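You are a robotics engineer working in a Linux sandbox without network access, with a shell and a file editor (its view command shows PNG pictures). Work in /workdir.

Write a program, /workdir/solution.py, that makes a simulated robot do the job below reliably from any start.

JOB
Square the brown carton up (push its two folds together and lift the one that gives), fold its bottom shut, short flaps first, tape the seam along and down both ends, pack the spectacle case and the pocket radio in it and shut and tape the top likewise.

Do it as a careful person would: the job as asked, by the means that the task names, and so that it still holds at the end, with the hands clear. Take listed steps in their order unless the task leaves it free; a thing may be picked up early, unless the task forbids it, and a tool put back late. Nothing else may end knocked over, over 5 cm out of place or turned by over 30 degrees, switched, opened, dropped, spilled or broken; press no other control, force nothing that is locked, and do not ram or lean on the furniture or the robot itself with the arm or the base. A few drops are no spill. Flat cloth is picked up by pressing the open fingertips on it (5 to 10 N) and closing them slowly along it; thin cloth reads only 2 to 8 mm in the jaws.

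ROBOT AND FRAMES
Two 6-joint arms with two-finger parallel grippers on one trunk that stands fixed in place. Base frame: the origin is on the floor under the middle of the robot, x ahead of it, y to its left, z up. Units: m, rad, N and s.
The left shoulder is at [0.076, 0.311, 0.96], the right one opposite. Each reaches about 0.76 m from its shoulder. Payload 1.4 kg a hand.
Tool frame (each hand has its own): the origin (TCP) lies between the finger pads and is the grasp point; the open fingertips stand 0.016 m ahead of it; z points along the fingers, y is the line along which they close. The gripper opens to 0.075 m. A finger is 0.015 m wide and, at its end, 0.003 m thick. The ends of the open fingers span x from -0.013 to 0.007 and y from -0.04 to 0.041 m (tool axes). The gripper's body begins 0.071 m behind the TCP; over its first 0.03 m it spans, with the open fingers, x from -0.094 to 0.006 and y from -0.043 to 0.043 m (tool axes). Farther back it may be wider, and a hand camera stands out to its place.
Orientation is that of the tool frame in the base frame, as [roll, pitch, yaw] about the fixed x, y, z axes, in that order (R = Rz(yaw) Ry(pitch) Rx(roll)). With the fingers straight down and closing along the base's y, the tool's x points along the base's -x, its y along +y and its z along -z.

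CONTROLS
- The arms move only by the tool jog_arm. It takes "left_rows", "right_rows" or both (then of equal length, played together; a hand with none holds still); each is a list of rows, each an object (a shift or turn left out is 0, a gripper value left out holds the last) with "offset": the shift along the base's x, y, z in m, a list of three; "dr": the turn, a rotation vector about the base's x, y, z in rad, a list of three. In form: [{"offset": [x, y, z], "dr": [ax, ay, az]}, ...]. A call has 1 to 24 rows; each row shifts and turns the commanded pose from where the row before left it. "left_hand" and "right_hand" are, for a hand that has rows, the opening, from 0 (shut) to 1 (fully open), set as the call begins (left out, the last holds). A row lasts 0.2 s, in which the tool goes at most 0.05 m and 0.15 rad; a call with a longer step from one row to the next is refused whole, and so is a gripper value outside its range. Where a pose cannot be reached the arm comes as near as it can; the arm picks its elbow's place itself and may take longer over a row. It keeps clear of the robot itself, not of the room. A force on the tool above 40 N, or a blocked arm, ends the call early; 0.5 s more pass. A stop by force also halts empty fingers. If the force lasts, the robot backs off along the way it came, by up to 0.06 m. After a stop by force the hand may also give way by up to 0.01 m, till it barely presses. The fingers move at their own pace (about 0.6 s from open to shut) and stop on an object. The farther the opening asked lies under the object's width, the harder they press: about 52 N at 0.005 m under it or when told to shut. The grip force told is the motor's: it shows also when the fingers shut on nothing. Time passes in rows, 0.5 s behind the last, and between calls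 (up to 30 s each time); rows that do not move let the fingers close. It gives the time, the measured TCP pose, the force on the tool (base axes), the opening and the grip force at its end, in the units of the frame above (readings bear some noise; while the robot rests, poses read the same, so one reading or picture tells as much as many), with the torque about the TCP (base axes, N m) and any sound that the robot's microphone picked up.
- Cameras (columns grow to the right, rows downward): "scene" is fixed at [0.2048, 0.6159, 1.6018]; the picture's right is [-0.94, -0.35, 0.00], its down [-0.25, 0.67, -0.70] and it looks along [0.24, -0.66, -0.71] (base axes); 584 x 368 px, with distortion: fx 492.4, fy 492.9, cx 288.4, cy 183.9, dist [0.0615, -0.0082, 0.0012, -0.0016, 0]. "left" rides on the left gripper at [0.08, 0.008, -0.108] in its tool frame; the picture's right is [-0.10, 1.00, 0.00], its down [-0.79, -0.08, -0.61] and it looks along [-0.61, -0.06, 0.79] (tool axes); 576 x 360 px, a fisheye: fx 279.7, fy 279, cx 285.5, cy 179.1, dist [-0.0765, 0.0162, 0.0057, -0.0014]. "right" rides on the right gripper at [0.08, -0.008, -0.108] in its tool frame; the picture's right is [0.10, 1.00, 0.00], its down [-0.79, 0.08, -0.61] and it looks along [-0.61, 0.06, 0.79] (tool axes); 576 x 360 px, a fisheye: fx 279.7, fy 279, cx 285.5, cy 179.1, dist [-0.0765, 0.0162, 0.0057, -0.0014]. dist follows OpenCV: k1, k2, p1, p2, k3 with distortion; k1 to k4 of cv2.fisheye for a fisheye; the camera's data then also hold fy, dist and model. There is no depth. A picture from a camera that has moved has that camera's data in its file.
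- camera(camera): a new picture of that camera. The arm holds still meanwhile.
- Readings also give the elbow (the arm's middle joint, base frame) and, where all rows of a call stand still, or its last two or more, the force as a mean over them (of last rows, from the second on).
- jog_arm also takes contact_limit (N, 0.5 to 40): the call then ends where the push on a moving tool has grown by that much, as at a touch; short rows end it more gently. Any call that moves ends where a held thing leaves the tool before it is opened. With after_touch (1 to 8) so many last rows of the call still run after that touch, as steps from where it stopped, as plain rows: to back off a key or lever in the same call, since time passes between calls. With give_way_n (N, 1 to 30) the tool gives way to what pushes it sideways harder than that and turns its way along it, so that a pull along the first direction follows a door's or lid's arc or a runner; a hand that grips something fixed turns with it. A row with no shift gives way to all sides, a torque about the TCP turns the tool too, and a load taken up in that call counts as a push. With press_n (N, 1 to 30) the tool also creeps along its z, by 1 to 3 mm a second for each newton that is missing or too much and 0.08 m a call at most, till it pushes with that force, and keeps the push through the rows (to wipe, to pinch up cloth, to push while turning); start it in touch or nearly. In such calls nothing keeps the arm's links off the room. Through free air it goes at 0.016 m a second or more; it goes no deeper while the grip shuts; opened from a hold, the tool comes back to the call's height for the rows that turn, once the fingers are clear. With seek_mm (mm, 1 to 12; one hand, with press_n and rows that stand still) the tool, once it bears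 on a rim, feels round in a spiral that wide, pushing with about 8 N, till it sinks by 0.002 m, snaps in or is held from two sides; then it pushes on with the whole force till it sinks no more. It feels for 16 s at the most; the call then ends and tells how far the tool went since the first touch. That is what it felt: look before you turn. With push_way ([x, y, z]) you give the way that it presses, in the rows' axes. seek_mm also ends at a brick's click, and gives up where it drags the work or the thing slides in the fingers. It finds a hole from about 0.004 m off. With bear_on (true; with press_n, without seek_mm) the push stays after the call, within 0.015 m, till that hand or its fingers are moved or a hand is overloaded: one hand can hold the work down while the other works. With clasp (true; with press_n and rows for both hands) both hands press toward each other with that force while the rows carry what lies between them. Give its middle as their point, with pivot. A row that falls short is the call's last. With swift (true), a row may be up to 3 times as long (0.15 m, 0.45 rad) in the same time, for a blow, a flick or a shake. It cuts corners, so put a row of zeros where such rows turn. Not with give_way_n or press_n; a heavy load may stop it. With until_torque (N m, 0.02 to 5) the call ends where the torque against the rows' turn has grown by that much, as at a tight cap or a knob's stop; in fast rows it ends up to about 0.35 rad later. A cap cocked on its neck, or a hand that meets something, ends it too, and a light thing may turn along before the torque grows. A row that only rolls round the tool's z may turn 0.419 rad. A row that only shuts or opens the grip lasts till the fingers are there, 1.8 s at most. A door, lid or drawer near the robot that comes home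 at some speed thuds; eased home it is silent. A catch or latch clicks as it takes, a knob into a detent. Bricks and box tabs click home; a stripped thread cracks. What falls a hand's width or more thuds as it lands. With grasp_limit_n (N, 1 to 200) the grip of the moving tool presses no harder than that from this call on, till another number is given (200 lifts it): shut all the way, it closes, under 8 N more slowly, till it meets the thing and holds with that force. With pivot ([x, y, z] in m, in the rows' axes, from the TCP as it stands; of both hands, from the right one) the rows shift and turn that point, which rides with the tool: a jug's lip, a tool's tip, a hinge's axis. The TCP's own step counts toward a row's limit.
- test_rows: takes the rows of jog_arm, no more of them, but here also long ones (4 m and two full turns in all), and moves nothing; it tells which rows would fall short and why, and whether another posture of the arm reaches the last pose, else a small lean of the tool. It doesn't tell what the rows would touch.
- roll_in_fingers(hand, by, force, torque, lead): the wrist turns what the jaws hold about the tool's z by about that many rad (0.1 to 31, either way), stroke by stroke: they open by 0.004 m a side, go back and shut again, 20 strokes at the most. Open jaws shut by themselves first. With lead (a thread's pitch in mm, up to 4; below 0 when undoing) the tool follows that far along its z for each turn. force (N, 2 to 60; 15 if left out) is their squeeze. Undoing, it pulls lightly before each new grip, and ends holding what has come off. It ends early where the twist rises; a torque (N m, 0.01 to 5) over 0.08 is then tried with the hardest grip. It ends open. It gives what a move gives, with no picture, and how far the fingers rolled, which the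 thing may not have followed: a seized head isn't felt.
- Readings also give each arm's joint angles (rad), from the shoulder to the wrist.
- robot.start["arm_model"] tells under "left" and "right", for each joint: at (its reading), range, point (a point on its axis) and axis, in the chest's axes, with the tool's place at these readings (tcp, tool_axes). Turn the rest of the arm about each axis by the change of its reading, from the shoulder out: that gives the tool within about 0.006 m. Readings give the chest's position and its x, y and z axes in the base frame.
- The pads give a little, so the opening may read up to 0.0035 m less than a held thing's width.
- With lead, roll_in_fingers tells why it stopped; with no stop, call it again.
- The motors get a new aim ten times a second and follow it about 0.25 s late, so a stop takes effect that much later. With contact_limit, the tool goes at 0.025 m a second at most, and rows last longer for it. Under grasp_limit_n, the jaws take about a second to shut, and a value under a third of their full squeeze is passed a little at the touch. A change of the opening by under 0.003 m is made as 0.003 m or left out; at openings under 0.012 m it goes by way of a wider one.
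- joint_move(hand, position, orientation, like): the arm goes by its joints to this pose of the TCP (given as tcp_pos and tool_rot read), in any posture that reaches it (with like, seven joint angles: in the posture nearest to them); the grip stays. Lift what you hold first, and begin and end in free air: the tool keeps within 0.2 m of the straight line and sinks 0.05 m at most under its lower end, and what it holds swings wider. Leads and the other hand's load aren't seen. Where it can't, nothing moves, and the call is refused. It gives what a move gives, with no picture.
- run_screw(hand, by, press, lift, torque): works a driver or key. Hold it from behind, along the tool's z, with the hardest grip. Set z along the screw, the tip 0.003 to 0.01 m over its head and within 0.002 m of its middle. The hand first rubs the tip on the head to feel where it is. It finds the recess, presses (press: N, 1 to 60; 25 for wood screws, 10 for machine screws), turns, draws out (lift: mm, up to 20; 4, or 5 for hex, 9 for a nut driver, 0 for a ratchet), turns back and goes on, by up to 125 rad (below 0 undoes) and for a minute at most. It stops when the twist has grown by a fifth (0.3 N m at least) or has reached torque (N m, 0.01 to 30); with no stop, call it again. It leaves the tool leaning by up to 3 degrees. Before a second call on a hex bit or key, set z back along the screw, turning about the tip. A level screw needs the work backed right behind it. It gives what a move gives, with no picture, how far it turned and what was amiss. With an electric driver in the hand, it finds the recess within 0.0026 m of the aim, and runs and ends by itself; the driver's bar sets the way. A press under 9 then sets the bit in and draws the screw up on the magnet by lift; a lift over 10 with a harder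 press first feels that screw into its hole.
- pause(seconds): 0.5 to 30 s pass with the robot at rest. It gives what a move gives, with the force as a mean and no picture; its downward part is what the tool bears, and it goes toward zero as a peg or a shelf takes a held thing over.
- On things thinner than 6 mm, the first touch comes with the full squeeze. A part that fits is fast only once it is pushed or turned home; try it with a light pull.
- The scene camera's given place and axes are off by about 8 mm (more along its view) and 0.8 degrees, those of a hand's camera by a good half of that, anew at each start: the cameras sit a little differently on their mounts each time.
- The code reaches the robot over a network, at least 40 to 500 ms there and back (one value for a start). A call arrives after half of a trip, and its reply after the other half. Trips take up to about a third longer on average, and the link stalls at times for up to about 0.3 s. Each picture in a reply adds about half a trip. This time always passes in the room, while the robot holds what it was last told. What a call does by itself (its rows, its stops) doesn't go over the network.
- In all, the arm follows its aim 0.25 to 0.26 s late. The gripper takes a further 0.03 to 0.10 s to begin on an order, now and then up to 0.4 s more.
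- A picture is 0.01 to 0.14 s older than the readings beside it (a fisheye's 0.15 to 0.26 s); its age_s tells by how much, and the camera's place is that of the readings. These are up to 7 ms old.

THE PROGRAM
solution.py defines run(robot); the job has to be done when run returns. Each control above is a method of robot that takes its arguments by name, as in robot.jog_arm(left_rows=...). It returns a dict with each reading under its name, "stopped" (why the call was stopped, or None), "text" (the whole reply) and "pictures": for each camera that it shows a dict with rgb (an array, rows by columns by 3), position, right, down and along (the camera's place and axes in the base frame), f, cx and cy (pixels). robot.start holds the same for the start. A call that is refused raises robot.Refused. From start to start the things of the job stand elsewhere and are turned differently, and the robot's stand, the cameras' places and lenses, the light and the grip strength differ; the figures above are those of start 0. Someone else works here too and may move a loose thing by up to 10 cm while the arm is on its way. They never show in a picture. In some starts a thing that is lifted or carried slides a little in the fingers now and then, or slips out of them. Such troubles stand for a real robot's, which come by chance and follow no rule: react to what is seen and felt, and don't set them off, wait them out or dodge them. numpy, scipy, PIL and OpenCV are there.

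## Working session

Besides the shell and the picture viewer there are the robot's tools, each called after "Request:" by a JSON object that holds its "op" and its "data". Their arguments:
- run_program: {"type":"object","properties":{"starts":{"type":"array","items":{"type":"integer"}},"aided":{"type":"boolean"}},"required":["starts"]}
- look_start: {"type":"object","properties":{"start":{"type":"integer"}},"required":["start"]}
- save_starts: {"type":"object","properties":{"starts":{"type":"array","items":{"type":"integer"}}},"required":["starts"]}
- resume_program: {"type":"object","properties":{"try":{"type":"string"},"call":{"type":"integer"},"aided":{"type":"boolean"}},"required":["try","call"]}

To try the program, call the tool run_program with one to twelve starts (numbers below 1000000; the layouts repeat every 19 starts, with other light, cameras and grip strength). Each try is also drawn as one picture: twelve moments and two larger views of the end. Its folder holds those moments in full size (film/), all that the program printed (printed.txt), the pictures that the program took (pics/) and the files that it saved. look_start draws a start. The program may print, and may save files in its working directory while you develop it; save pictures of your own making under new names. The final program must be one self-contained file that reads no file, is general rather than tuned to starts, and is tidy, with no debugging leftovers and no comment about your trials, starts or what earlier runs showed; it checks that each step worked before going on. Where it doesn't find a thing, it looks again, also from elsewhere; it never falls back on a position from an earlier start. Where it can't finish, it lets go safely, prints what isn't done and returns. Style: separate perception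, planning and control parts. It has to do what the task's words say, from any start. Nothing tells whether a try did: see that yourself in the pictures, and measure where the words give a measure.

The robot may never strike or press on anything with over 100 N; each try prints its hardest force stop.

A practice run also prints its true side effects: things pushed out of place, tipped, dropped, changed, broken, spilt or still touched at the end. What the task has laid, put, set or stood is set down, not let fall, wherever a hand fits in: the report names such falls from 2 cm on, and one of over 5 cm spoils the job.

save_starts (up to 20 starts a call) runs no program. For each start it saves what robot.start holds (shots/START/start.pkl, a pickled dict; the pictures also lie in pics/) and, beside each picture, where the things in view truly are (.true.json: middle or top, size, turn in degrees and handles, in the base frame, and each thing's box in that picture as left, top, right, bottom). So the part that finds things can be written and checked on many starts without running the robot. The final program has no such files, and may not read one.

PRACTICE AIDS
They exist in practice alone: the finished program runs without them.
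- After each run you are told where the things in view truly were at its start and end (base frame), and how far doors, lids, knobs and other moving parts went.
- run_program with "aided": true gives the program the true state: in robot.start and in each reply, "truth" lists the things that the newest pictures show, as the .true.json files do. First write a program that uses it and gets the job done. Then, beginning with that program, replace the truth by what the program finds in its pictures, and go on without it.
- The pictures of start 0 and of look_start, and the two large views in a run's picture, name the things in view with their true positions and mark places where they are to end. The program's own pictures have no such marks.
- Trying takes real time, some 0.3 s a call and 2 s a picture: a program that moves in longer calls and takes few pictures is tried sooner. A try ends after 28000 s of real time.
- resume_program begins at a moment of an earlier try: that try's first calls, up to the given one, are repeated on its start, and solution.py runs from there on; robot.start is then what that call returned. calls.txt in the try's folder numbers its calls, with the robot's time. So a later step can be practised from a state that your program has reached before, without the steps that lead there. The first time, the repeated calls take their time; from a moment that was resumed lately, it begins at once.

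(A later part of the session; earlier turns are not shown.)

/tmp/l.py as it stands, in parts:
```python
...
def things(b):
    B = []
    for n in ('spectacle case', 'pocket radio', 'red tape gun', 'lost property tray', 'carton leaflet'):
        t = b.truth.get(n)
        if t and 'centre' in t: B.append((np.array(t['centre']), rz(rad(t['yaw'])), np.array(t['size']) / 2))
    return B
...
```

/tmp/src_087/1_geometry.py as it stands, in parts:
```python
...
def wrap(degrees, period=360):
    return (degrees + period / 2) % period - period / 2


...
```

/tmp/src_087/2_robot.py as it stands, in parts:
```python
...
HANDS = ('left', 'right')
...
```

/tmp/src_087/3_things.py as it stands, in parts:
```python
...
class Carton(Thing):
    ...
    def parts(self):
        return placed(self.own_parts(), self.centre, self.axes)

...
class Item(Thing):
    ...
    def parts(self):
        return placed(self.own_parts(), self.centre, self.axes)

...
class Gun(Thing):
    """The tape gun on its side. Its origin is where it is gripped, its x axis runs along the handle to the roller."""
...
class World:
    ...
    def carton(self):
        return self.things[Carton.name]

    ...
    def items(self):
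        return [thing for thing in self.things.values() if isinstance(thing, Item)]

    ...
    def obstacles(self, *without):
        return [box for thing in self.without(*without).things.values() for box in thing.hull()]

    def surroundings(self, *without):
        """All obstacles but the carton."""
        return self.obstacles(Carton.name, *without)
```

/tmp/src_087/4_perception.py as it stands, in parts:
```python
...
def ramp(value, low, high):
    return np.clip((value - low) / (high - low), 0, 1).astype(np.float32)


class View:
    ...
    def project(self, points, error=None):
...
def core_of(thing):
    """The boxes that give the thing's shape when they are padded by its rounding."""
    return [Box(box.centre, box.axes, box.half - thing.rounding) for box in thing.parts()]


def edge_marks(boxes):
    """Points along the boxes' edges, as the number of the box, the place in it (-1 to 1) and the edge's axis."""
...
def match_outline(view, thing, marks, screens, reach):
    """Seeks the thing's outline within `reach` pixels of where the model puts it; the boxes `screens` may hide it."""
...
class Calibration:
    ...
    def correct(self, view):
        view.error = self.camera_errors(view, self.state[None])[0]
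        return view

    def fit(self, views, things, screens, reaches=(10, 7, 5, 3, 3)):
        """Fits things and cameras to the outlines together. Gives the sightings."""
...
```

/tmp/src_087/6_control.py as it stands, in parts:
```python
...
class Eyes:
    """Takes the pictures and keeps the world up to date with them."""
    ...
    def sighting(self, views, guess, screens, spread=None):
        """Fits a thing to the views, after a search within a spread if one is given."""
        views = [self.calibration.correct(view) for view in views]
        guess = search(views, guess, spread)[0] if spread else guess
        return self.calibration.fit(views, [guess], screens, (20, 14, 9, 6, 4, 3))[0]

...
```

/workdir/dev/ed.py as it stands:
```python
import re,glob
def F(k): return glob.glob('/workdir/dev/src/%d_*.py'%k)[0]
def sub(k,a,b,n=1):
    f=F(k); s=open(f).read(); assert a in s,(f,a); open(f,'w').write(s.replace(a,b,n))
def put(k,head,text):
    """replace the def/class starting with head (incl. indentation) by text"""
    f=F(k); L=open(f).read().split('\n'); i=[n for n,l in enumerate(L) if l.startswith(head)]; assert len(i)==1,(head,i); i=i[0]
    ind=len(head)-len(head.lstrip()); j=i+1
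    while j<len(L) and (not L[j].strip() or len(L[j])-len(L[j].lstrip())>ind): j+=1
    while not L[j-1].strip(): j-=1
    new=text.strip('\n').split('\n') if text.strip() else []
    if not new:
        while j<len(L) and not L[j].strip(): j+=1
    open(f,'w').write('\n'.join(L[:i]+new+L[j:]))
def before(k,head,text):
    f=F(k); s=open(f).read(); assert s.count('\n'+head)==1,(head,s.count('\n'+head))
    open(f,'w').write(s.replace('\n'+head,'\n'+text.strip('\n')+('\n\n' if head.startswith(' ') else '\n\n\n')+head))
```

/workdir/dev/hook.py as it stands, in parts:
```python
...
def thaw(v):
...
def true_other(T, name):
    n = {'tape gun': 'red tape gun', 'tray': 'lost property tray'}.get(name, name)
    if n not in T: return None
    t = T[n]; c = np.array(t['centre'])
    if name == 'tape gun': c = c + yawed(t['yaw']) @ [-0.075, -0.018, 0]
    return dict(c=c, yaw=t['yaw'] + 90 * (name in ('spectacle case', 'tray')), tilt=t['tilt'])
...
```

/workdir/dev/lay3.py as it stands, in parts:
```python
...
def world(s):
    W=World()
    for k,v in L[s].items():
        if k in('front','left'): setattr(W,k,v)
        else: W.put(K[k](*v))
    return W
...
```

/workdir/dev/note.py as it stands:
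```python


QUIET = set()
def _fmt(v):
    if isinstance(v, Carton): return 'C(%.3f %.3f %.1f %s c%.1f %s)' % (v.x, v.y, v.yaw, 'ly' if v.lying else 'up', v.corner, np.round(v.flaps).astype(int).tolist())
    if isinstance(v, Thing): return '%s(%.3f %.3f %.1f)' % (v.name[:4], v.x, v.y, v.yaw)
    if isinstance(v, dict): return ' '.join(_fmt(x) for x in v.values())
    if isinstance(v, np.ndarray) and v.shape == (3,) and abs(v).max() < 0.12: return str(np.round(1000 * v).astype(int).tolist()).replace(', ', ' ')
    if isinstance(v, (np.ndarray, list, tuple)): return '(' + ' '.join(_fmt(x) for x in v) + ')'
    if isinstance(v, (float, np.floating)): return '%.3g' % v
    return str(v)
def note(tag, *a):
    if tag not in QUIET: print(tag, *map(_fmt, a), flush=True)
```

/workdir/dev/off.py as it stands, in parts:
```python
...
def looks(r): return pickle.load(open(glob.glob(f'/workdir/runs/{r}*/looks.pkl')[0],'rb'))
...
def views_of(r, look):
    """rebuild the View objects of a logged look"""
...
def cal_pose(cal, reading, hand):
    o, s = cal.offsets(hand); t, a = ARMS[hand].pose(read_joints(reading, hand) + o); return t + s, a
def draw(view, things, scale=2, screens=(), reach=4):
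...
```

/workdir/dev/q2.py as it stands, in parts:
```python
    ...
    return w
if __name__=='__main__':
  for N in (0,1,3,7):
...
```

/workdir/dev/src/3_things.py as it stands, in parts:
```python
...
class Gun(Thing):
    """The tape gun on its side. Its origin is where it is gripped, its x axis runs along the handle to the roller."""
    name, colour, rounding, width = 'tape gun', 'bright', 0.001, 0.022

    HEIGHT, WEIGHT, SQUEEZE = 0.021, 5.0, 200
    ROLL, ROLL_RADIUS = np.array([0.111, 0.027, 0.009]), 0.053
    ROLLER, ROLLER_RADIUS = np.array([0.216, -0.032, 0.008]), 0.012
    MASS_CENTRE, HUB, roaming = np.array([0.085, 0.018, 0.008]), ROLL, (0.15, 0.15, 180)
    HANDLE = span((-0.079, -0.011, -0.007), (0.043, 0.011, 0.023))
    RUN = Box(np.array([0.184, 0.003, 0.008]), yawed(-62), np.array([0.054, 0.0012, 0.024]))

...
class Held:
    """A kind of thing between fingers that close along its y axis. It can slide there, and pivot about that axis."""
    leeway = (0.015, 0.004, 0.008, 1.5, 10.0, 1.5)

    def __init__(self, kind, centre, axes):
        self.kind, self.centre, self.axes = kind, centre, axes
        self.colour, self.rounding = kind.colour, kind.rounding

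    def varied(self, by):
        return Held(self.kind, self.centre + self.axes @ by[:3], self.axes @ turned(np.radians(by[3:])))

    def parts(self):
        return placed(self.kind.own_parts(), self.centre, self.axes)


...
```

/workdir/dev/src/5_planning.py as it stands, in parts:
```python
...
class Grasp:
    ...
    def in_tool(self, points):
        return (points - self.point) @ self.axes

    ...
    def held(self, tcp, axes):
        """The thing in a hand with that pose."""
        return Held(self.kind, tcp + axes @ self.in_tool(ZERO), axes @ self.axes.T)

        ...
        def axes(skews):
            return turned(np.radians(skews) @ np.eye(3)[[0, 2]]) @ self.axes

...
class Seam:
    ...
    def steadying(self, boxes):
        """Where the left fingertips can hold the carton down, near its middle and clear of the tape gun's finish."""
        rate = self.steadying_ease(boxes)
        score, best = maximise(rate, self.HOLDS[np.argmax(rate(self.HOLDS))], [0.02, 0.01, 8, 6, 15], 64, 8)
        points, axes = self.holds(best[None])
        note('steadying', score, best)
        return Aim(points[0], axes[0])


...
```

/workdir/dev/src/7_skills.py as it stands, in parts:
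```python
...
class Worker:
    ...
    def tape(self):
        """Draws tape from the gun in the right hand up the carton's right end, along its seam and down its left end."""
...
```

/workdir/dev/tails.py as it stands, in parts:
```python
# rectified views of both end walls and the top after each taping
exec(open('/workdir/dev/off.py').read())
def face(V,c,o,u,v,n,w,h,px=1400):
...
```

```bash
cd /workdir; cat dev/src/4_perception.py
```

```text
# ======================================================================================================================
# Perception
# ======================================================================================================================
def ramp(value, low, high):
    return np.clip((value - low) / (high - low), 0, 1).astype(np.float32)


class View:
    """A picture, sorted into colours, with its camera. `error` is the shift and turn of the camera from its reading.

    `joints` are those read at the arm that carries the camera, `robot` is spheres round both arms.
    """

    def __init__(self, name, picture, joints, robot, tint):
        self.name, self.lens, self.joints = name, picture, joints
        self.read_place = np.array(picture['position'], float)
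        self.read_axes = frame(np.array(picture['along'], float), np.array(picture['right'], float))
        self.error = np.zeros(6)
        red, green, blue = np.moveaxis(np.log(cv2.GaussianBlur(np.float32(picture['rgb']), (0, 0), 0.7) + 4), -1, 0)
        features = np.stack([red - blue, (red + blue) / 2 - green, green], -1)
        self.tint = self.table_tint(features) if tint is None else tint
        warmth, redness, light = np.moveaxis(features - self.tint, -1, 0)
        is_red, smooth = ramp(redness, 0.1, 0.35), cv2.GaussianBlur(warmth, (0, 0), 1.5)
        brown, blue = ramp(warmth, 0.3, 0.7) * (1 - is_red), ramp(warmth, -0.15, -0.55)
        table = ramp(np.abs(smooth), 0.15, 0.09) * ramp(light, -0.9, -0.6) * (1 - is_red)
        grey = np.clip(1 - table - brown - blue - is_red, 0, 1)
        paper = ramp(smooth, 0.08, 0.16) * ramp(warmth, 0.65, 0.5) * ramp(light, -0.25, 0.05)
        self.colours = {'red': is_red, 'blue': blue, 'brown': brown, 'table': table, 'worktop': table + brown,
                        'warmth': np.float32(warmth), 'paper': paper, 'black': (grey + table) * ramp(light, -0.45, -1.3),
                        'bright': np.maximum(ramp(warmth, 0.5, 1.0), is_red), 'dark': grey * ramp(light, -0.1, -0.4)}
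        rows, columns = np.indices(red.shape)
        within = np.hypot(columns - picture['cx'], rows - picture['cy']) < (278 if name in HANDS else np.inf)
        self.colours['seen'] = cv2.erode(np.float32(within), np.ones((5, 5)), borderValue=0)
        self.colours['clear'] = self.colours['seen'] * (1 - self.shadow_of(robot) * np.float32(grey > 0.4))

    def shadow_of(self, spheres):
        """Where in the picture the spheres may be, given a wide margin."""
        mask = np.zeros(self.lens['rgb'].shape[:2], np.float32)
        rays, radii = spheres[:, :3] - self.read_place, 1.35 * spheres[:, 3] + 0.01
        ahead = (norm(rays) > radii + 0.04) & (unit(rays) @ self.read_axes[:, 2] > 0.35)
        sizes = 1.15 * self.lens['f'] * radii / norm(rays)
        for (column, row), size in zip(self.project(spheres[ahead, :3]), sizes[ahead]):
            cv2.circle(mask, (int(column), int(row)), int(size), 1, -1)
        return mask

    def table_tint(self, features):
        """The features of the table top: of the cooler part of what is seen in front of the robot."""
        x, y = np.meshgrid(np.linspace(0.36, 0.7, 40), np.linspace(-0.7, 0.3, 90))
        seen = sample(features, self.project(np.stack([x, y, 0 * x + TABLE], -1))).reshape(-1, 3)
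        seen = seen[(seen[:, 2] > np.log(50)) & (seen[:, 0] > -0.5)]
        return np.median(seen[seen[:, 0] < np.percentile(seen[:, 0], 8) + 0.08], 0)

    @property
    def place(self):
        return self.read_place + self.error[:3]

    def project(self, points, error=None):
        error = self.error if error is None else error
        ray = (points - self.read_place - error[:3]) @ (turned(error[3:]) @ self.read_axes)
        k, off = self.lens['dist'], norm(ray[..., :2]) + 1e-9
        if self.lens['model'] == 'fisheye':
            angle = np.arctan2(off, ray[..., 2])
            flat = ray[..., :2] * (angle * np.polyval([*k[3::-1], 1], angle ** 2) / off)[..., None]
        else:
            flat = ray[..., :2] / np.maximum(ray[..., 2:], 0.01)
            square = (flat ** 2).sum(-1, keepdims=True)
            decentring = np.array([k[3], k[2]])
            flat = flat * (np.polyval([k[4], k[1], k[0], 1], square) + 2 * (flat @ decentring)[..., None])
            flat = flat + square * decentring
        return flat * [self.lens['f'], self.lens['fy']] + [self.lens['cx'], self.lens['cy']]

    def shade(self, colour, pixels):
        return sample(self.colours[colour], pixels)

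    def hits(self, points, boxes, share=np.inf):
        """Whether the rays toward the points meet a box, within that share of the way to the points."""
        hit = np.zeros(points.shape[:-1], bool)
        for box in boxes:
            start, way = (self.place - box.centre) @ box.axes, (points - self.place) @ box.axes + 1e-12
            a, b = (box.half - start) / way, (-box.half - start) / way
            enter, leave = np.minimum(a, b).max(-1), np.maximum(a, b).min(-1)
            hit |= (enter < leave) & (leave > 0) & (enter < share)
        return hit


def sample(image, pixels):
    pixels = np.asarray(pixels, np.float32)
    flat = np.zeros((-(-pixels.size // 2048) * 1024, 2), np.float32)
    flat[:pixels.size // 2] = pixels.reshape(-1, 2)
    if not len(flat):
        return np.zeros(pixels.shape[:-1] + image.shape[2:])
    values = cv2.remap(image, flat.reshape(-1, 1024, 2), None, cv2.INTER_LINEAR).reshape(len(flat), -1)
    return values[:pixels.size // 2].reshape(pixels.shape[:-1] + image.shape[2:])


def core_of(thing):
    """The boxes that give the thing's shape when they are padded by its rounding."""
    return [Box(box.centre, box.axes, box.half - thing.rounding) for box in thing.parts()]


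def edge_marks(boxes):
    """Points along the boxes' edges, as the number of the box, the place in it (-1 to 1) and the edge's axis."""
    marks = []
    for number, box in enumerate(boxes):
        for axis in range(3):
            count = int(box.half[axis] / 0.004)
            for a, b in ((-1, -1), (-1, 1), (1, -1), (1, 1)):
                marks += [(number, *np.roll([(2 * i + 1) / count - 1, a, b], axis), axis) for i in range(count)]
    marks = np.array(marks)
    return marks[:, 0].astype(int), marks[:, 1:4], marks[:, 4].astype(int)


def mark_points(boxes, numbers, places):
    centres, axes, halves = (np.array(part)[numbers] for part in zip(*boxes))
    return centres + np.einsum('nij,nj->ni', axes, halves * places)


Match = namedtuple('Match', 'marks normals pixels sought')


def match_outline(view, thing, marks, screens, reach):
    """Seeks the thing's outline within `reach` pixels of where the model puts it; the boxes `screens` may hide it."""
    boxes, (numbers, places, edges) = core_of(thing), marks
    points = mark_points(boxes, numbers, places)
    ways = np.array([box.axes for box in boxes])[numbers, :, edges]
    aside = unit(np.cross(ways, points - view.place)) * norm(points - view.place)[:, None] / view.lens['f']
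    aside *= np.where(view.hits(points + 0.3 * aside, boxes), -1, 1)[:, None]
    hit = view.hits(points + np.array([0.3, 2.5, 6, -2.0])[:, None, None] * aside, boxes)
    core, points = view.project(points), points + thing.rounding * unit(aside)
    pixels = view.project(points)
    chosen = np.flatnonzero(~hit[:3].any(0) & hit[3] & (view.shade('seen', pixels) > 0.5))
    chosen = chosen[~view.hits(points[chosen] + 3 * aside[chosen], screens, 0.98)]
    points, pixels, aside = points[chosen], pixels[chosen], aside[chosen]
    normals = unit(view.project(points + 0.001 * ways[chosen]) - pixels) @ np.array([[0, 1.0], [-1, 0]])
    normals *= np.sign(((view.project(points + aside) - pixels) * normals).sum(-1))[:, None]
    steps = np.arange(-reach - 3, reach + 4)
    profile = view.shade(thing.colour, pixels[:, None] + steps[:, None] * normals[:, None])
    windows = np.lib.stride_tricks.sliding_window_view(profile, 7, axis=1)
    fall = windows @ np.array([1, 1, 1, 0, -1, -1, -1]) / 3
    best = np.argmax(fall - 0.25 * np.abs(steps[3:-3]) / reach, axis=1)
    window, fall = windows[np.arange(len(best)), best], fall[np.arange(len(best)), best]
    drops = np.maximum(-np.diff(window), 0) + 1e-6
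    offset = best - reach + drops @ np.arange(-2.5, 3) / drops.sum(-1)
    found = pixels + offset[:, None] * normals
    beyond = found + 4 * normals
    clear = view.shade('clear', beyond) > 0.5
    good = (fall > 0.45) & clear
    return Match(chosen[good], normals[good], (found - pixels + core[chosen])[good], clear.sum())


def mount_shift(hand, views):
    """How far the hand's camera sits off its nominal place, in the tool frame, told by where it sees the open tips."""
    place, axes = camera_mount(hand)
    view, dark = views[0], np.min([view.colours['dark'] for view in views], 0)
    wedge = np.array([(0.002, 0.001, 0.016), (0.002, 0.003, 0.016), (-0.012, 0.004, 0.016), (0.004, 0.001, -0.01),
                      (-0.036, 0.001, -0.01), (-0.036, 0.01, -0.01), (0.004, 0.01, -0.01)])

    def pixels(points, shift=ZERO):
        return view.project(view.place + (points - place - shift) @ axes @ view.read_axes.T)

    slopes, offsets = [np.eye(3) / 0.004], [ZERO]
    for side in (-1, 1):
        finger = (wedge + [0, OPEN / 2, 0]) * [1, side, 1]
        left, top = np.round(pixels(finger[0])).astype(int) - [16, 10]
        outline = cv2.convexHull(np.round((pixels(finger) - [left, top]) * 16).astype(np.int32))
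        pattern = cv2.fillConvexPoly(np.zeros((36, 33), np.uint8), outline, 255, cv2.LINE_AA, 4).astype(np.float32)
        likeness = cv2.matchTemplate(dark[top - 24:top + 60, left - 26:left + 59], pattern, cv2.TM_CCOEFF_NORMED)
        _, best, _, found = cv2.minMaxLoc(likeness)
        if 0.8 < best < 0.995:
            slopes.append(np.array([pixels(finger[0], step) - pixels(finger[0]) for step in np.eye(3) / 1e3]).T * 1e3)
            offsets.append(np.subtract(found, [26, 24]))
    return np.linalg.lstsq(np.vstack(slopes), np.concatenate(offsets), rcond=None)[0]


def likeness(views, probes, poses):
    """For rows of x, y and yaw: how well the probes show their colours, from -0.5 to 1, summed over the views."""
    total = 0
    for points, colour in probes:
        world = points @ np.swapaxes(yawed(poses[:, 2]), 1, 2) + (poses * [1, 1, 0])[:, None]
        for view in views:
            pixels = view.project(world)
            total = total + (1.5 * view.shade(colour, pixels) - 0.5 * view.shade('clear', pixels)).sum(-1)
    return total / sum(len(points) for points, _ in probes)


def search(views, thing, spread):
    """Where about the views show the thing, given the spread of its x, y and yaw; and how well they show it there."""
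    probes, start = thing.probes(), np.array([thing.x, thing.y, thing.yaw])
    poses = start + np.array(spread) * np.random.default_rng(0).uniform(-1, 1, (int(300 + 2e4 * spread[0]), 3))
    poses[0] = start
    scores = likeness(views, probes, poses)
    tops = [maximise(lambda p: likeness(views, probes, p), poses[k], [0.02, 0.02, 12], 48, 6)
            for k in np.argsort(-scores)[:3]]
    score, pose = max(tops, key=lambda top: top[0])
    yaws = pose[2] + spread[2] * np.linspace(-1, 1, 61)
    spun = np.column_stack([(pose + yawed(pose[2]) @ thing.HUB - yawed(yaws) @ thing.HUB)[:, :2], yaws])
    score, pose = maximise(lambda p: likeness(views, probes, p), spun[np.argmax(likeness(views, probes, spun))],
                           [0.008, 0.008, 4], 48, 4)
    return (thing.at(pose, pose[2]), score) if score > 1.04 * scores[0] + 0.02 else (thing, scores[0])


def align(view, things):
    """Turns a camera that is not calibrated yet until it roughly sees the things where they are."""
    start = view.error.copy()

    def score(turn):
        view.error = start + np.r_[ZERO, turn]
        return sum(likeness([view], probes, pose)[0] for probes, pose in placed_probes) - 5 * turn @ turn

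    placed_probes = [(thing.probes(), np.array([[thing.x, thing.y, thing.yaw]])) for thing in things]
    score(maximise(lambda turns: np.array([score(turn) for turn in turns]), ZERO, [0.035] * 3, 40, 5)[1])


def table_edge(views, start, inward, aside):
    """Where the table's colour begins on the way inward from a point, seen on a strip that reaches aside from there."""
    way = start + TABLE * UP + np.arange(0, 0.5, 0.004)[:, None] * inward
    points = way[:, None] + np.linspace(0, 1, 40)[:, None] * aside
    cover = sum(view.shade('worktop', view.project(points)).mean(1) for view in views)
    return way[4 + np.argmax(np.convolve(cover, [1, 1, 1, 1, 0, -1, -1, -1, -1], 'valid'))]


def taped_spots(views, carton):
    """For spots along a shut carton's seam: whether they are in view, and whether tape lies on both flaps there."""
    own = lattice(np.linspace(-0.098, 0.098, 11), (-0.058, 0.058, -0.007, 0.007), RIM)
    points, seen, taped = (carton.centre + own @ carton.axes.T).reshape(-1, 4, 3), False, False
    for view in views:
        pixels = view.project(points)
        warmth = view.shade('warmth', pixels)
        open_view = ((view.shade('brown', pixels) > 0.3) & (view.shade('clear', pixels) > 0.5)).all(1)
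        open_view &= unit(view.place - points[:, 0])[:, 2] > 0.3
        seen, taped = seen | open_view, taped | open_view & (warmth[:, 2:].min(1) - warmth[:, :2].mean(1) > 0.2)
    return seen, taped


class Sighting(namedtuple('Sighting', 'thing agreement doubt lesson')):
    """A fitted thing, the share of its outline that the pictures bear out, and how uncertain its place is."""

    @property
    def worth(self):
        return self.agreement * (self.doubt < (0.013 if self.agreement > 0.75 else 0.009))


class Calibration:
    """What the pictures have told of the errors of the readings.

    The state holds, for each arm, the offsets of its six joints and a shift, then the scene camera's shift and turn.
    """
    ARM_SPREAD = [0.01, 0.02, 0.025, 0.05, 0.03, 0.04, 0.004, 0.004, 0.004]
    SPREAD = np.array(2 * ARM_SPREAD + [0.01] * 3 + [0.012] * 3)
    WOBBLE = np.array([0.002] * 3 + [0.007] * 3)

    def __init__(self):
        self.state, self.covariance = np.zeros(24), np.diag(self.SPREAD ** 2)
        self.mount = {hand: ZERO for hand in HANDS}

    def offsets(self, hand):
        return np.split(self.state[9 * HANDS.index(hand):][:9], [6])

    def camera_errors(self, view, states):
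        if view.name not in HANDS:
            return states[:, 18:]
        arm, own = ARMS[view.name], states[:, 9 * HANDS.index(view.name):]
        (tcp, axes), (true_tcp, true_axes) = arm.pose(view.joints), arm.pose(view.joints + own[:, :6])
        place = true_tcp + own[:, 6:9] + true_axes @ ((view.read_place - tcp) @ axes + self.mount[view.name])
        return np.hstack([place - view.read_place, turn_between(axes, true_axes)])

    def correct(self, view):
        view.error = self.camera_errors(view, self.state[None])[0]
        return view

    def fit(self, views, things, screens, reaches=(10, 7, 5, 3, 3)):
        """Fits things and cameras to the outlines together. Gives the sightings."""
        spreads = [self.WOBBLE * (1 if view.name in HANDS else 0.1) for view in views] + [t.leeway for t in things]
        ends = np.cumsum([24] + [len(spread) for spread in spreads])
        slots = [slice(a, b) for a, b in zip(ends, ends[1:])]
        prior = np.diag(np.r_[np.zeros(24), np.concatenate(spreads) ** -2.0])
        prior[:24, :24] = np.linalg.inv(self.covariance)
        marks = [edge_marks(core_of(thing)) for thing in things]
        x = np.zeros(ends[-1])
        for view, slot in zip(views, slots):
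            x[slot] = view.error - self.camera_errors(view, self.state[None])[0]
        for reach in reaches:
            fitted = [thing.varied(x[slot]) for thing, slot in zip(things, slots[len(views):])]
            slopes, misses, sizes, owners, sought = self.linearise(views, fitted, marks, screens, slots, x, reach)
            step = 0 * x
            for _ in range(4):
                weights = 1 / (1 + ((misses + slopes @ step) / (reach / 3)) ** 2) / sizes ** 2
                information = slopes.T @ (slopes * weights[:, None]) + prior
                step = -np.linalg.solve(information, slopes.T @ (weights * misses) + prior @ x)
            x, misses = x + step, misses + slopes @ step
        covariance = np.linalg.inv(information)
        lesson, sightings = (self.state + x[:24], covariance[:24, :24]), []
        for number, (thing, slot) in enumerate(zip(things, slots[len(views):])):
            agreement = np.sum((owners == number) & (np.abs(misses) < 1.5 + 0.3 * sizes)) / (sought[number] + 4)
            doubt = np.sqrt(np.trace(covariance[slot, slot][:2, :2]))
            sightings.append(Sighting(thing.varied(x[slot]), agreement, doubt, lesson))
        return sightings

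    def learn(self, sighting):
        """Keeps what a sighting tells of the errors, if the model and the pictures agree well."""
        if sighting.agreement > 0.7:
            self.state, covariance = sighting.lesson
            self.covariance = 0.97 * covariance + 0.03 * np.diag(self.SPREAD ** 2) / 4

    def linearise(self, views, things, marks, screens, slots, x, reach):
        """For all outline points that are found: the slopes of their misses, the misses, their scatter and owners."""
        rows, sought = [], np.zeros(len(things))
        shapes = [[core_of(thing.varied(step * 1e-3)) for step in np.diag(thing.leeway)] for thing in things]
        for view, view_slot in zip(views, slots):
            errors = self.camera_errors(view, self.state + x[:24] + np.vstack([np.zeros(24), 1e-5 * np.eye(24)]))
            view.error = errors[0] + x[view_slot]
            for number, (thing, (numbers, places, _), slot) in enumerate(zip(things, marks, slots[len(views):])):
                others = screens + [box for other in things if other is not thing for box in other.hull()]
                match = match_outline(view, thing, marks[number], others, reach)
                sought[number] += match.sought

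                def miss(boxes, error=0):
                    points = mark_points(boxes, numbers[match.marks], places[match.marks])
                    return ((view.project(points, view.error + error) - match.pixels) * match.normals).sum(-1)

                core = core_of(thing)
                here, slopes = miss(core), np.zeros((len(match.marks), len(x)))
                slopes[:, view_slot] = np.array([miss(core, step) - here for step in 1e-5 * np.eye(6)]).T / 1e-5
                slopes[:, :24] = slopes[:, view_slot] @ (errors[1:] - errors[0]).T / 1e-5
                slopes[:, slot] = np.array([miss(boxes) - here for boxes in shapes[number]]).T * 1e3 / thing.leeway
                size = 2 * np.hypot(0.6, 0.001 * view.lens['f'] / norm(thing.centre - view.place))
                rows.append((slopes, here, 0 * here + size, 0 * here + number))
        return *(np.concatenate(part) for part in zip(*rows)), sought
```

```bash
cd /workdir; cat > /tmp/g.py <<'E'
exec(open('/workdir/dev/off.py').read())
QUIET.add('locate')
class A: pass
def eyes_for(l,cal):
    a=A(); a.calibration=cal; a.load={h:None for h in HANDS}; return Eyes(a,thaw(l['world']))
GL=[]
for r in ['082_start19','082_start23','082_start24','082_start25','085_start27','085_start30','085_start31','085_start32','087_start33','087_start34','087_start36','087_start37','087_start45','087_start48']:
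    GL+=[(r,l) for l in looks(r) if l['name'] in('tape gun','load')]
if __name__=='__main__':
  for r in sorted({r for r,l in GL}):
    T=open(f'/workdir/runs/{r}/detail.txt').read().split('\n')
    print(r,[ (l.split()[0],l.split()[3].split('/')[0]) for l in T if 'look' in l and 'tape(' in l],[l for l in open(f'/workdir/runs/{r}/printed.txt').read().replace('\n',' ').split('load ')[1:] for l in [l[:5]]])
E
python /tmp/g.py | tr -d "'(),"
```

```text
082_start19 [#211 0.90 #227 0.77 #233 0.72 #600 0.67 #686 0.79 #702 0.87] [0.598 0.53 ]
082_start23 [#228 0.77 #247 0.58 #253 0.53 #259 0.69 #266 0.80 #642 0.75 #720 0.85 #736 0.84] [0.624 0.66 ]
082_start24 [#252 0.76 #267 0.77 #273 0.53 #666 0.62 #750 0.81 #767 0.78] [0.685 0.696]
082_start25 [#193 0.78 #210 0.76 #216 0.74 #563 0.53 #640 0.84 #656 0.82] [0.571 0.575]
085_start27 [#282 0.80 #300 0.75 #306 0.65 #659 0.67 #738 0.82 #755 0.85] [0.613 0.534]
085_start30 [#228 0.79 #243 0.77 #249 0.70 #620 0.65 #699 0.85 #717 0.85] [0.57  0.577]
085_start31 [#240 0.83 #257 0.72 #263 0.67 #612 0.51 #690 0.83 #707 0.83] [0.736 0.704]
085_start32 [#235 0.82 #253 0.79 #259 0.73 #658 0.81 #763 0.86 #783 0.83] [0.627 0.676]
087_start33 [#218 0.39 #223 0.85 #228 0.84 #244 0.84 #250 0.78 #596 0.73 #675 0.79 #680 0.89 #698 0.82] [0.572 0.706]
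087_start34 [#253 0.78 #258 0.82 #275 0.85 #281 0.70] [0.652]
087_start36 [#255 0.79 #260 0.56 #265 0.76 #282 0.49 #287 0.61 #293 0.54 #299 0.60 #306 0.42 #696 0.60 #773 0.80 #778 0.77 #796 0.74] [0.767 0.76 ]
087_start37 [#207 0.61 #212 0.70 #230 0.62 #236 0.55 #242 0.68 #249 0.53 #639 0.52 #645 0.62 #652 0.61 #734 0.50 #739 0.60 #744 0.50 #749 0.58 #755 0.70 #772 0.75] [0.76  0.72 ]
087_start45 [#246 0.84 #251 0.82 #268 0.78 #274 0.72 #695 0.64] [0.727 0.473 0.657 0.523]
087_start48 [#295 0.63 #300 0.68 #316 0.57 #322 0.44 #328 0.62 #335 0.42 #682 0.41 #688 0.53 #693 0.46 #698 0.49 #711 0.40 #717 0.55 #722 0.41 #727 0.48] [0.732]
```

```bash
cd /workdir; cat > /tmp/g2.py <<'E'
exec(open('/tmp/g.py').read().split("if __name__")[0])
rows=[]
for r,c in (('087_start48',688),('087_start48',682),('087_start36',306),('087_start37',639)):
    l=[l for rr,l in GL if rr==r and l['call']==c][0]; views,cal=views_of(r,l); e=eyes_for(l,cal)
    scr=e.world.surroundings('tape gun')+e.world.carton.parts()
    s=e.sighting(views,e.world.things['tape gun'],scr); row=[]; out=[]
    for v in views:
        m=match_outline(v,s.thing,edge_marks(core_of(s.thing)),scr,3); out.append('%s %d/%d'%(v.name,len(m.marks),m.sought))
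        if v.name=='left': continue
        p=v.project(s.thing.centre+0.08*s.thing.along); h=110 if v.name=='right' else 55; k=2 if v.name=='right' else 4
        for I in (draw(v,[s.thing],k,scr,3),cv2.resize(np.uint8(255*v.colours['bright'])[...,None].repeat(3,2),None,fx=k,fy=k)):
            row.append(cv2.getRectSubPix(I,(400,300),tuple(map(float,k*p))))
    print(r,c,s.agreement,out,views[1].tint,views[2].tint); rows.append(np.hstack(row))
cv2.imwrite('/tmp/m.png',np.vstack(rows))
E
python /tmp/g2.py
```

```text
087_start48 688 0.532608695652174 ['left 40/42', 'right 98/99', 'scene 37/131'] [-0.17369397 -0.03520179  4.7322354 ] [-0.16877669 -0.0284845   4.8414707 ]
087_start48 682 0.40609137055837563 ['left 36/44', 'right 59/82', 'scene 8/75'] [-0.17369397 -0.03520179  4.7322354 ] [-0.16877669 -0.0284845   4.8414707 ]
087_start36 306 0.42028985507246375 ['left 5/5', 'right 57/75', 'scene 0/54'] [-0.12071972 -0.03168557  4.795388  ] [-0.1525656  -0.02282838  4.7299843 ]
087_start37 639 0.5223880597014925 ['left 59/70', 'right 72/99', 'scene 22/95'] [-0.11131613 -0.0278739   4.890688  ] [-0.15670852 -0.02982486  4.8835654 ]
```

View /tmp/m.png

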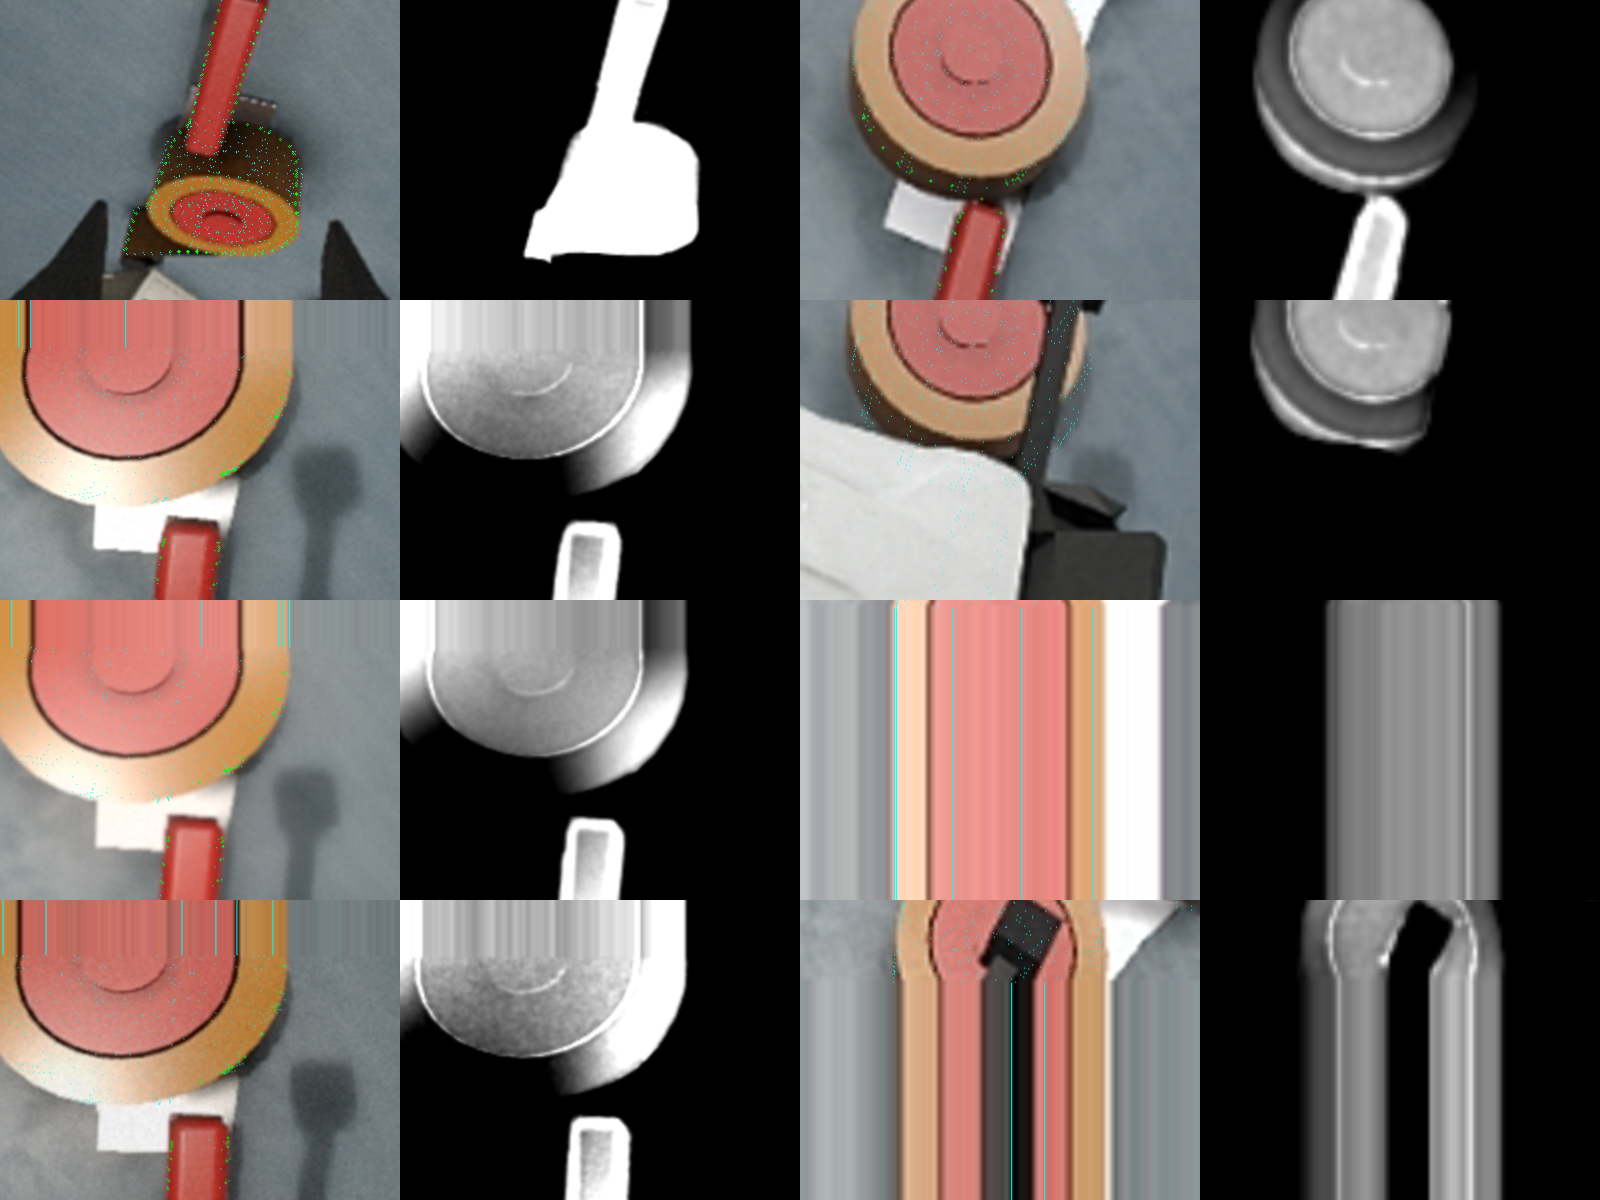

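```bash
cd /workdir; cat > /tmp/g3.py <<'E'
exec(open('/tmp/g.py').read().split("if __name__")[0])
V={'old':lambda c:c['bright'],'a':lambda c:np.maximum(ramp(c['warmth'],0.25,0.6),c['red']),'b':lambda c:np.maximum(ramp(c['warmth'],0.2,0.45),c['red']),'c':lambda c:np.maximum(ramp(c['warmth'],0.35,0.75),c['red'])}
R={k:[] for k in V}; RL={k:[] for k in V}
for n,(r,l) in enumerate(GL):
    if l['name']!='load' and (n%2 and r not in('087_start48','087_start37')): continue
    views,cal=views_of(r,l); e=eyes_for(l,cal); C=[dict(v.colours) for v in views]
    for k,f in V.items():
        for v,c in zip(views,C): v.colours['bright']=f(c); cal.correct(v)
        if l['name']=='load':
            g=thaw(l['load']); tcp,axes=cal_pose(cal,views[0].raw['reading'],'right')
            s=cal.fit(views,[g.held(tcp,axes)],e.world.obstacles(),(30,20,14,9,6,4,3))[0]; h=s.thing
            RL[k].append((s.agreement,*(1000*((h.centre+h.axes@Gun.ROLLER-tcp)@axes-g.in_tool(Gun.ROLLER)))))
        else:
            s=e.sighting(views,e.world.things['tape gun'],e.world.surroundings('tape gun')+e.world.carton.parts()); o=true_other(l['truth'],'tape gun')
            if o: R[k].append((s.agreement,*(1000*(s.thing.place-o['c'])[:2]),wrap(s.thing.yaw-o['yaw']),1000*s.doubt))
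for k in V:
    a=np.array(R[k]); print(k,len(a),'agr pct',np.percentile(a[:,0],[0,5,25,50]).round(2),'mean',a[:,1:].mean(0).round(1),'sd',a[:,1:].std(0).round(1))
    a=np.array(RL[k]); print('   load',np.percentile(a[:,0],[0,5,25,50]).round(2),a[:,1:].mean(0).round(1),a[:,1:].std(0).round(1),np.abs(a[:,1:]-np.array(RL['old'])[:,1:]).max(0).round(1))
E
python /tmp/g3.py
```

```text
old 72 agr pct [0.4  0.43 0.57 0.69] mean [ 0.8 -6.  -0.2  5.1] sd [6.9 4.8 0.6 0.5]
   load [0.47 0.53 0.57 0.65] [ 7.1 -2.1  4.9] [4.4 3.3 6.5] [0. 0. 0.]
a 72 agr pct [0.54 0.69 0.76 0.79] mean [-0.7 -4.5  0.1  4.9] sd [7.  3.8 0.6 0.6]
   load [0.42 0.47 0.56 0.59] [3.  0.1 4.1] [5.1 4.5 6.8] [18.6  8.7  6.9]
b 72 agr pct [0.52 0.67 0.74 0.77] mean [-1.3 -4.   0.1  4.9] sd [7.2 3.6 0.7 0.6]
   load [0.34 0.38 0.49 0.56] [1.3 1.1 4.6] [5.5 4.1 7. ] [20.1 11.3  8.9]
c 72 agr pct [0.55 0.61 0.73 0.79] mean [ 0.1 -4.8  0.1  4.9] sd [7.1 4.6 0.6 0.6]
   load [0.52 0.56 0.61 0.64] [ 5.4 -1.3  3.9] [4.5 3.5 6.6] [5.4 4.8 3.7]
```

```bash
cd /workdir/dev; cat > /tmp/e.py <<'E'
from ed import *
sub(4,"""                        'bright': np.maximum(ramp(warmth, 0.5, 1.0), is_red), 'dark': grey * ramp(light, -0.1, -0.4)}""","""                        'warm': np.maximum(ramp(warmth, 0.25, 0.6), is_red), 'dark': grey * ramp(light, -0.1, -0.4),
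                        'bright': np.maximum(ramp(warmth, 0.4, 0.85), is_red)}""")
sub(3,"'tape gun', 'bright', 0.001","'tape gun', 'warm', 0.001")
sub(3,"""    leeway = (0.015, 0.004, 0.008, 1.5, 10.0, 1.5)

    def __init__(self, kind, centre, axes):
        self.kind, self.centre, self.axes = kind, centre, axes
        self.colour, self.rounding = kind.colour, kind.rounding
""","""    colour, leeway = 'bright', (0.015, 0.004, 0.008, 1.5, 10.0, 1.5)

    def __init__(self, kind, centre, axes):
        self.kind, self.centre, self.axes, self.rounding = kind, centre, axes, kind.rounding
""")
E
PYTHONPATH=. python /tmp/e.py; cd ..; awk '/STEP taping the top/{f=1} f' runs/087_start45/detail.txt | cut -c1-170 | head -75; grep -a "load" runs/087_start45/printed.txt | cut -c1-300
```

```text
STEP taping the top
#690 t=1093 taping the top
place taping_place 0.514 (0.502 -0.0786 -38.8) 0.105
  #695 look ok 0.64/4.6 0.64/4.6 tape(0.444 -0.603 38.8) ERR -6 -7 z0.764 y-0.2 t0 
gap 0.0217
  #717 look ok 0.84/4.1 C(0.493 -0.089 -44.6 up c90.6 [93, 88, 49, 53]) ERR -2 4 z0.782 y0.6 t90 c=87 b:-/90/-/- t:96/89/52/51
pressing [-4 0 2]
roll (0.17 -0.02 80) [0 -1 17] [0 0 0] (-0 -1 -0) (4 3 -3) 
roll (0.155 -0.045 80) [-2 -3 3] [0 0 0] (-1 -0 -0) (0 -1 -3) 
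roll (0.145 -0.045 80) [-1 -1 -3] [0 0 0] [0 0 0] (1 1 -4) 
roll (0.135 -0.045 80) [-1 0 -4] [0 0 0] [0 0 0] (2 1 -4) 
roll (0.125 -0.045 80 -2) [3 1 0] [3 0 0] [0 0 0] (4 1 -4) 
roll (0.125 -0.045 80 -3.5) [-1 1 0] [2 0 0] [0 0 0] (5 -1 -5) rip
roll (0.125 -0.045 80 -4.5) [-1 1 -1] [0 0 0] [0 0 0] (2 -2 -4) 
roll (0.125 -0.035 80 -4.5 1) [1 3 3] [1 0 0] (0 -1 0) (4 1 -6) rip
roll (0.125 -0.022 80 -4.5 1) [-1 4 1] [0 0 0] (1 -0 1) (5 1 -6) 
roll (0.125 -0.01 80 -4.5 1) [0 2 2] [1 0 0] [0 0 0] (5 1 -5) rip
roll (0.1 0.012 80 -1 -4) [22 -10 -5] [1 0 -5] (-1 -2 -3) (5 2 -1) rip
roll (0.085 0.012 79 -1 -6) [36 -9 -2] [1 0 -8] (-1 -4 -4) (6 1 -0) 
roll (0.07 0.012 79 -1 -6) [45 -8 0] [1 0 -8] (-0 -5 -4) (10 1 -2) 
steadying 0.217 (-0.0567 0.0511 -44.2 55.9 56.6)
roll (0.06 0.012 70 -1 -7) [-91 -53 -64] [1 0 -16] (-11 14 3) (2 1 -5) 
roll (0.045 0.012 61 -1 -7) [-57 -51 -74] [1 0 -24] (-11 9 2) (1 1 -3) 
roll (0.03 0.012 52 -1 -7) [-22 -50 -65] [1 0 -25] (-10 4 0) (1 1 -3) 
roll (0.005 0.012 45 -1 -7) [2 -43 -50] [1 0 -25] (-9 0 -1) (1 -2 -3) 
roll (-0.02 0.012 40 -1 -7) [3 -35 -43] [1 0 -25] (-7 0 -1) (-0 2 -5) 
roll (-0.045 0.012 37 -1 -7) [5 -27 -38] [1 0 -25] (-6 -0 -1) (3 -2 -2) 
roll (-0.07 0.012 35 -1 -7) [3 -20 -36] [1 0 -25] (-5 0 -0) (2 -2 -2) 
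roll (-0.088 0.012 33 -1 -5) [5 -10 -19] [1 0 -25] (-2 -1 -0) (3 -1 -2) 
roll (-0.11 0.012 30 -1 -2) [-1 3 -4] [1 0 -25] (0 -1 1) (2 -1 -3) 
roll (-0.131 -0.014 28 0 -1) [16 0 23] [1 0 -25] (2 -3 -2) (2 -1 0) 
roll (-0.131 -0.014 28 0 -1) [10 -3 30] [-7 0 -25] (0 -2 -2) (1 -1 0) 
roll (-0.131 -0.014 28 0 -1) [7 -3 28] [-15 0 -25] (-1 -2 -1) (2 -1 2) 
#754 TROUBLE ['seal', 'tape', 'end_tape']
  #762 look ok 0.00/70.7,0.00/70.7 0.93/3.9,0.77/4.1 C(0.308 0.118 -48.4 up c90.6 [90, 90, 87, 84]) ERR -8 6 z0.782 y0.8 t90 c=87 b:-/-/90/- t:96/90/87/88
  #772 look ok 0.94/4.1 C(0.307 0.116 -48.9 up c90.6 [90, 90, 87, 85]) ERR -9 5 z0.782 y0.3 t90 c=87 b:90/90/90/- t:96/90/87/88
pressing [-14 -4 0]
roll (0.17 -0.02 80) [-7 0 12] [0 0 0] (-0 0 -1) (0 0 -3) 
roll (0.155 -0.045 80) [-1 -2 3] [0 0 0] [0 0 0] (-0 0 -4) 
roll (0.145 -0.045 80) [-1 2 2] [0 0 0] [0 0 0] (1 0 -4) 
roll (0.135 -0.045 80) [4 -1 -1] [0 0 0] [0 0 0] (0 -1 -3) 
roll (0.125 -0.045 80 -2) [11 0 0] [8 0 0] (-0 -1 -1) (4 -1 -6) rip
roll (0.125 -0.045 80 -3.5) [2 1 -1] [10 0 0] (-0 -0 1) (3 0 -4) 
roll (0.125 -0.045 80 -4.5) [-1 1 0] [9 0 0] (-0 0 1) (5 1 -4) 
roll (0.125 -0.035 80 -4.5 1) [0 3 1] [9 0 0] (1 0 0) (4 2 -6) snap, rip
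roll (0.125 -0.022 80 -4.5 1) [0 4 2] [10 0 0] (1 -0 -0) (5 -2 -5) 
roll (0.155 -0.022 80) [-4 -4 -4] [10 0 0] (-1 1 -1) (-0 0 -5) 
roll (0.155 -0.045 80) [-2 -2 3] [10 0 0] [0 0 0] (-1 0 -3) snap
roll (0.145 -0.045 80) [0 -2 -2] [10 0 0] [0 0 0] (-1 -0 -4) 
roll (0.135 -0.045 80) [2 0 -1] [10 0 0] [0 0 0] (-0 -2 -4) 
roll (0.125 -0.045 80 -2) [2 1 0] [11 0 0] (0 0 -1) (3 -1 -4) 
roll (0.125 -0.045 80 -3.5) [-1 1 1] [11 0 0] [0 0 0] (4 0 -5) rip
roll (0.125 -0.045 80 -5.5) [-2 1 1] [8 0 0] [0 0 0] (5 -1 -4) 
roll (0.125 -0.035 80 -5.5 1) [0 3 0] [8 0 0] (0 -0 1) (8 -3 -7) snap, rip
roll (0.125 -0.022 80 -5.5 1) [0 4 2] [8 0 0] (1 -0 0) (6 1 -6) rip
roll (0.155 -0.022 80) [-4 -5 -3] [8 0 0] (-1 -0 -0) (-1 -1 -7) 
roll (0.155 -0.045 80) [-1 -5 5] [8 0 0] [0 0 0] (-0 0 -4) snap
roll (0.145 -0.045 80) [2 0 0] [8 0 0] [0 0 0] (0 -0 -5) 
roll (0.135 -0.045 80) [0 -2 -1] [8 0 0] [0 0 0] (2 -1 -3) 
roll (0.125 -0.045 80 -2) [3 0 -1] [11 0 0] [0 0 0] (4 -1 -4) 
roll (0.125 -0.045 80 -3.5) [-1 0 -1] [10 0 0] [0 0 0] (3 -1 -5) rip
roll (0.125 -0.045 80 -6.5) [-3 1 -1] [7 0 0] [0 0 0] (7 -1 -4) 
roll (0.125 -0.035 80 -6.5 1) [-1 5 0] [7 0 0] (1 -0 0) (7 1 -7) snap, rip
roll (0.125 -0.022 80 -6.5 1) [0 5 2] [7 0 0] (1 -0 0) (7 0 -7) rip
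roll (0.155 -0.022 80) [-2 -3 -2] [7 0 0] (-1 0 -1) (-0 1 -4) 
#807 TROUBLE ['seal', 'tape', 'start_tape']
#6 making room #33 squaring the #104 standing it  #128 folding the  #242 laying the t #268 taping the b load 0.727 [-5 -4 0] (0.86 -0.508 -0.597)
#417 standing it  #444 packing the  #486 packing the  #527 folding the  #690 taping the t load 0.473 [-4 -4 -2] (-0.0694 0.217 0.0291)
load 0.657 [-6 -3 -2] (-1.78 1.75 -0.107)
load 0.523 [4 4 -1] (0.022 -0.213 0.227)
```

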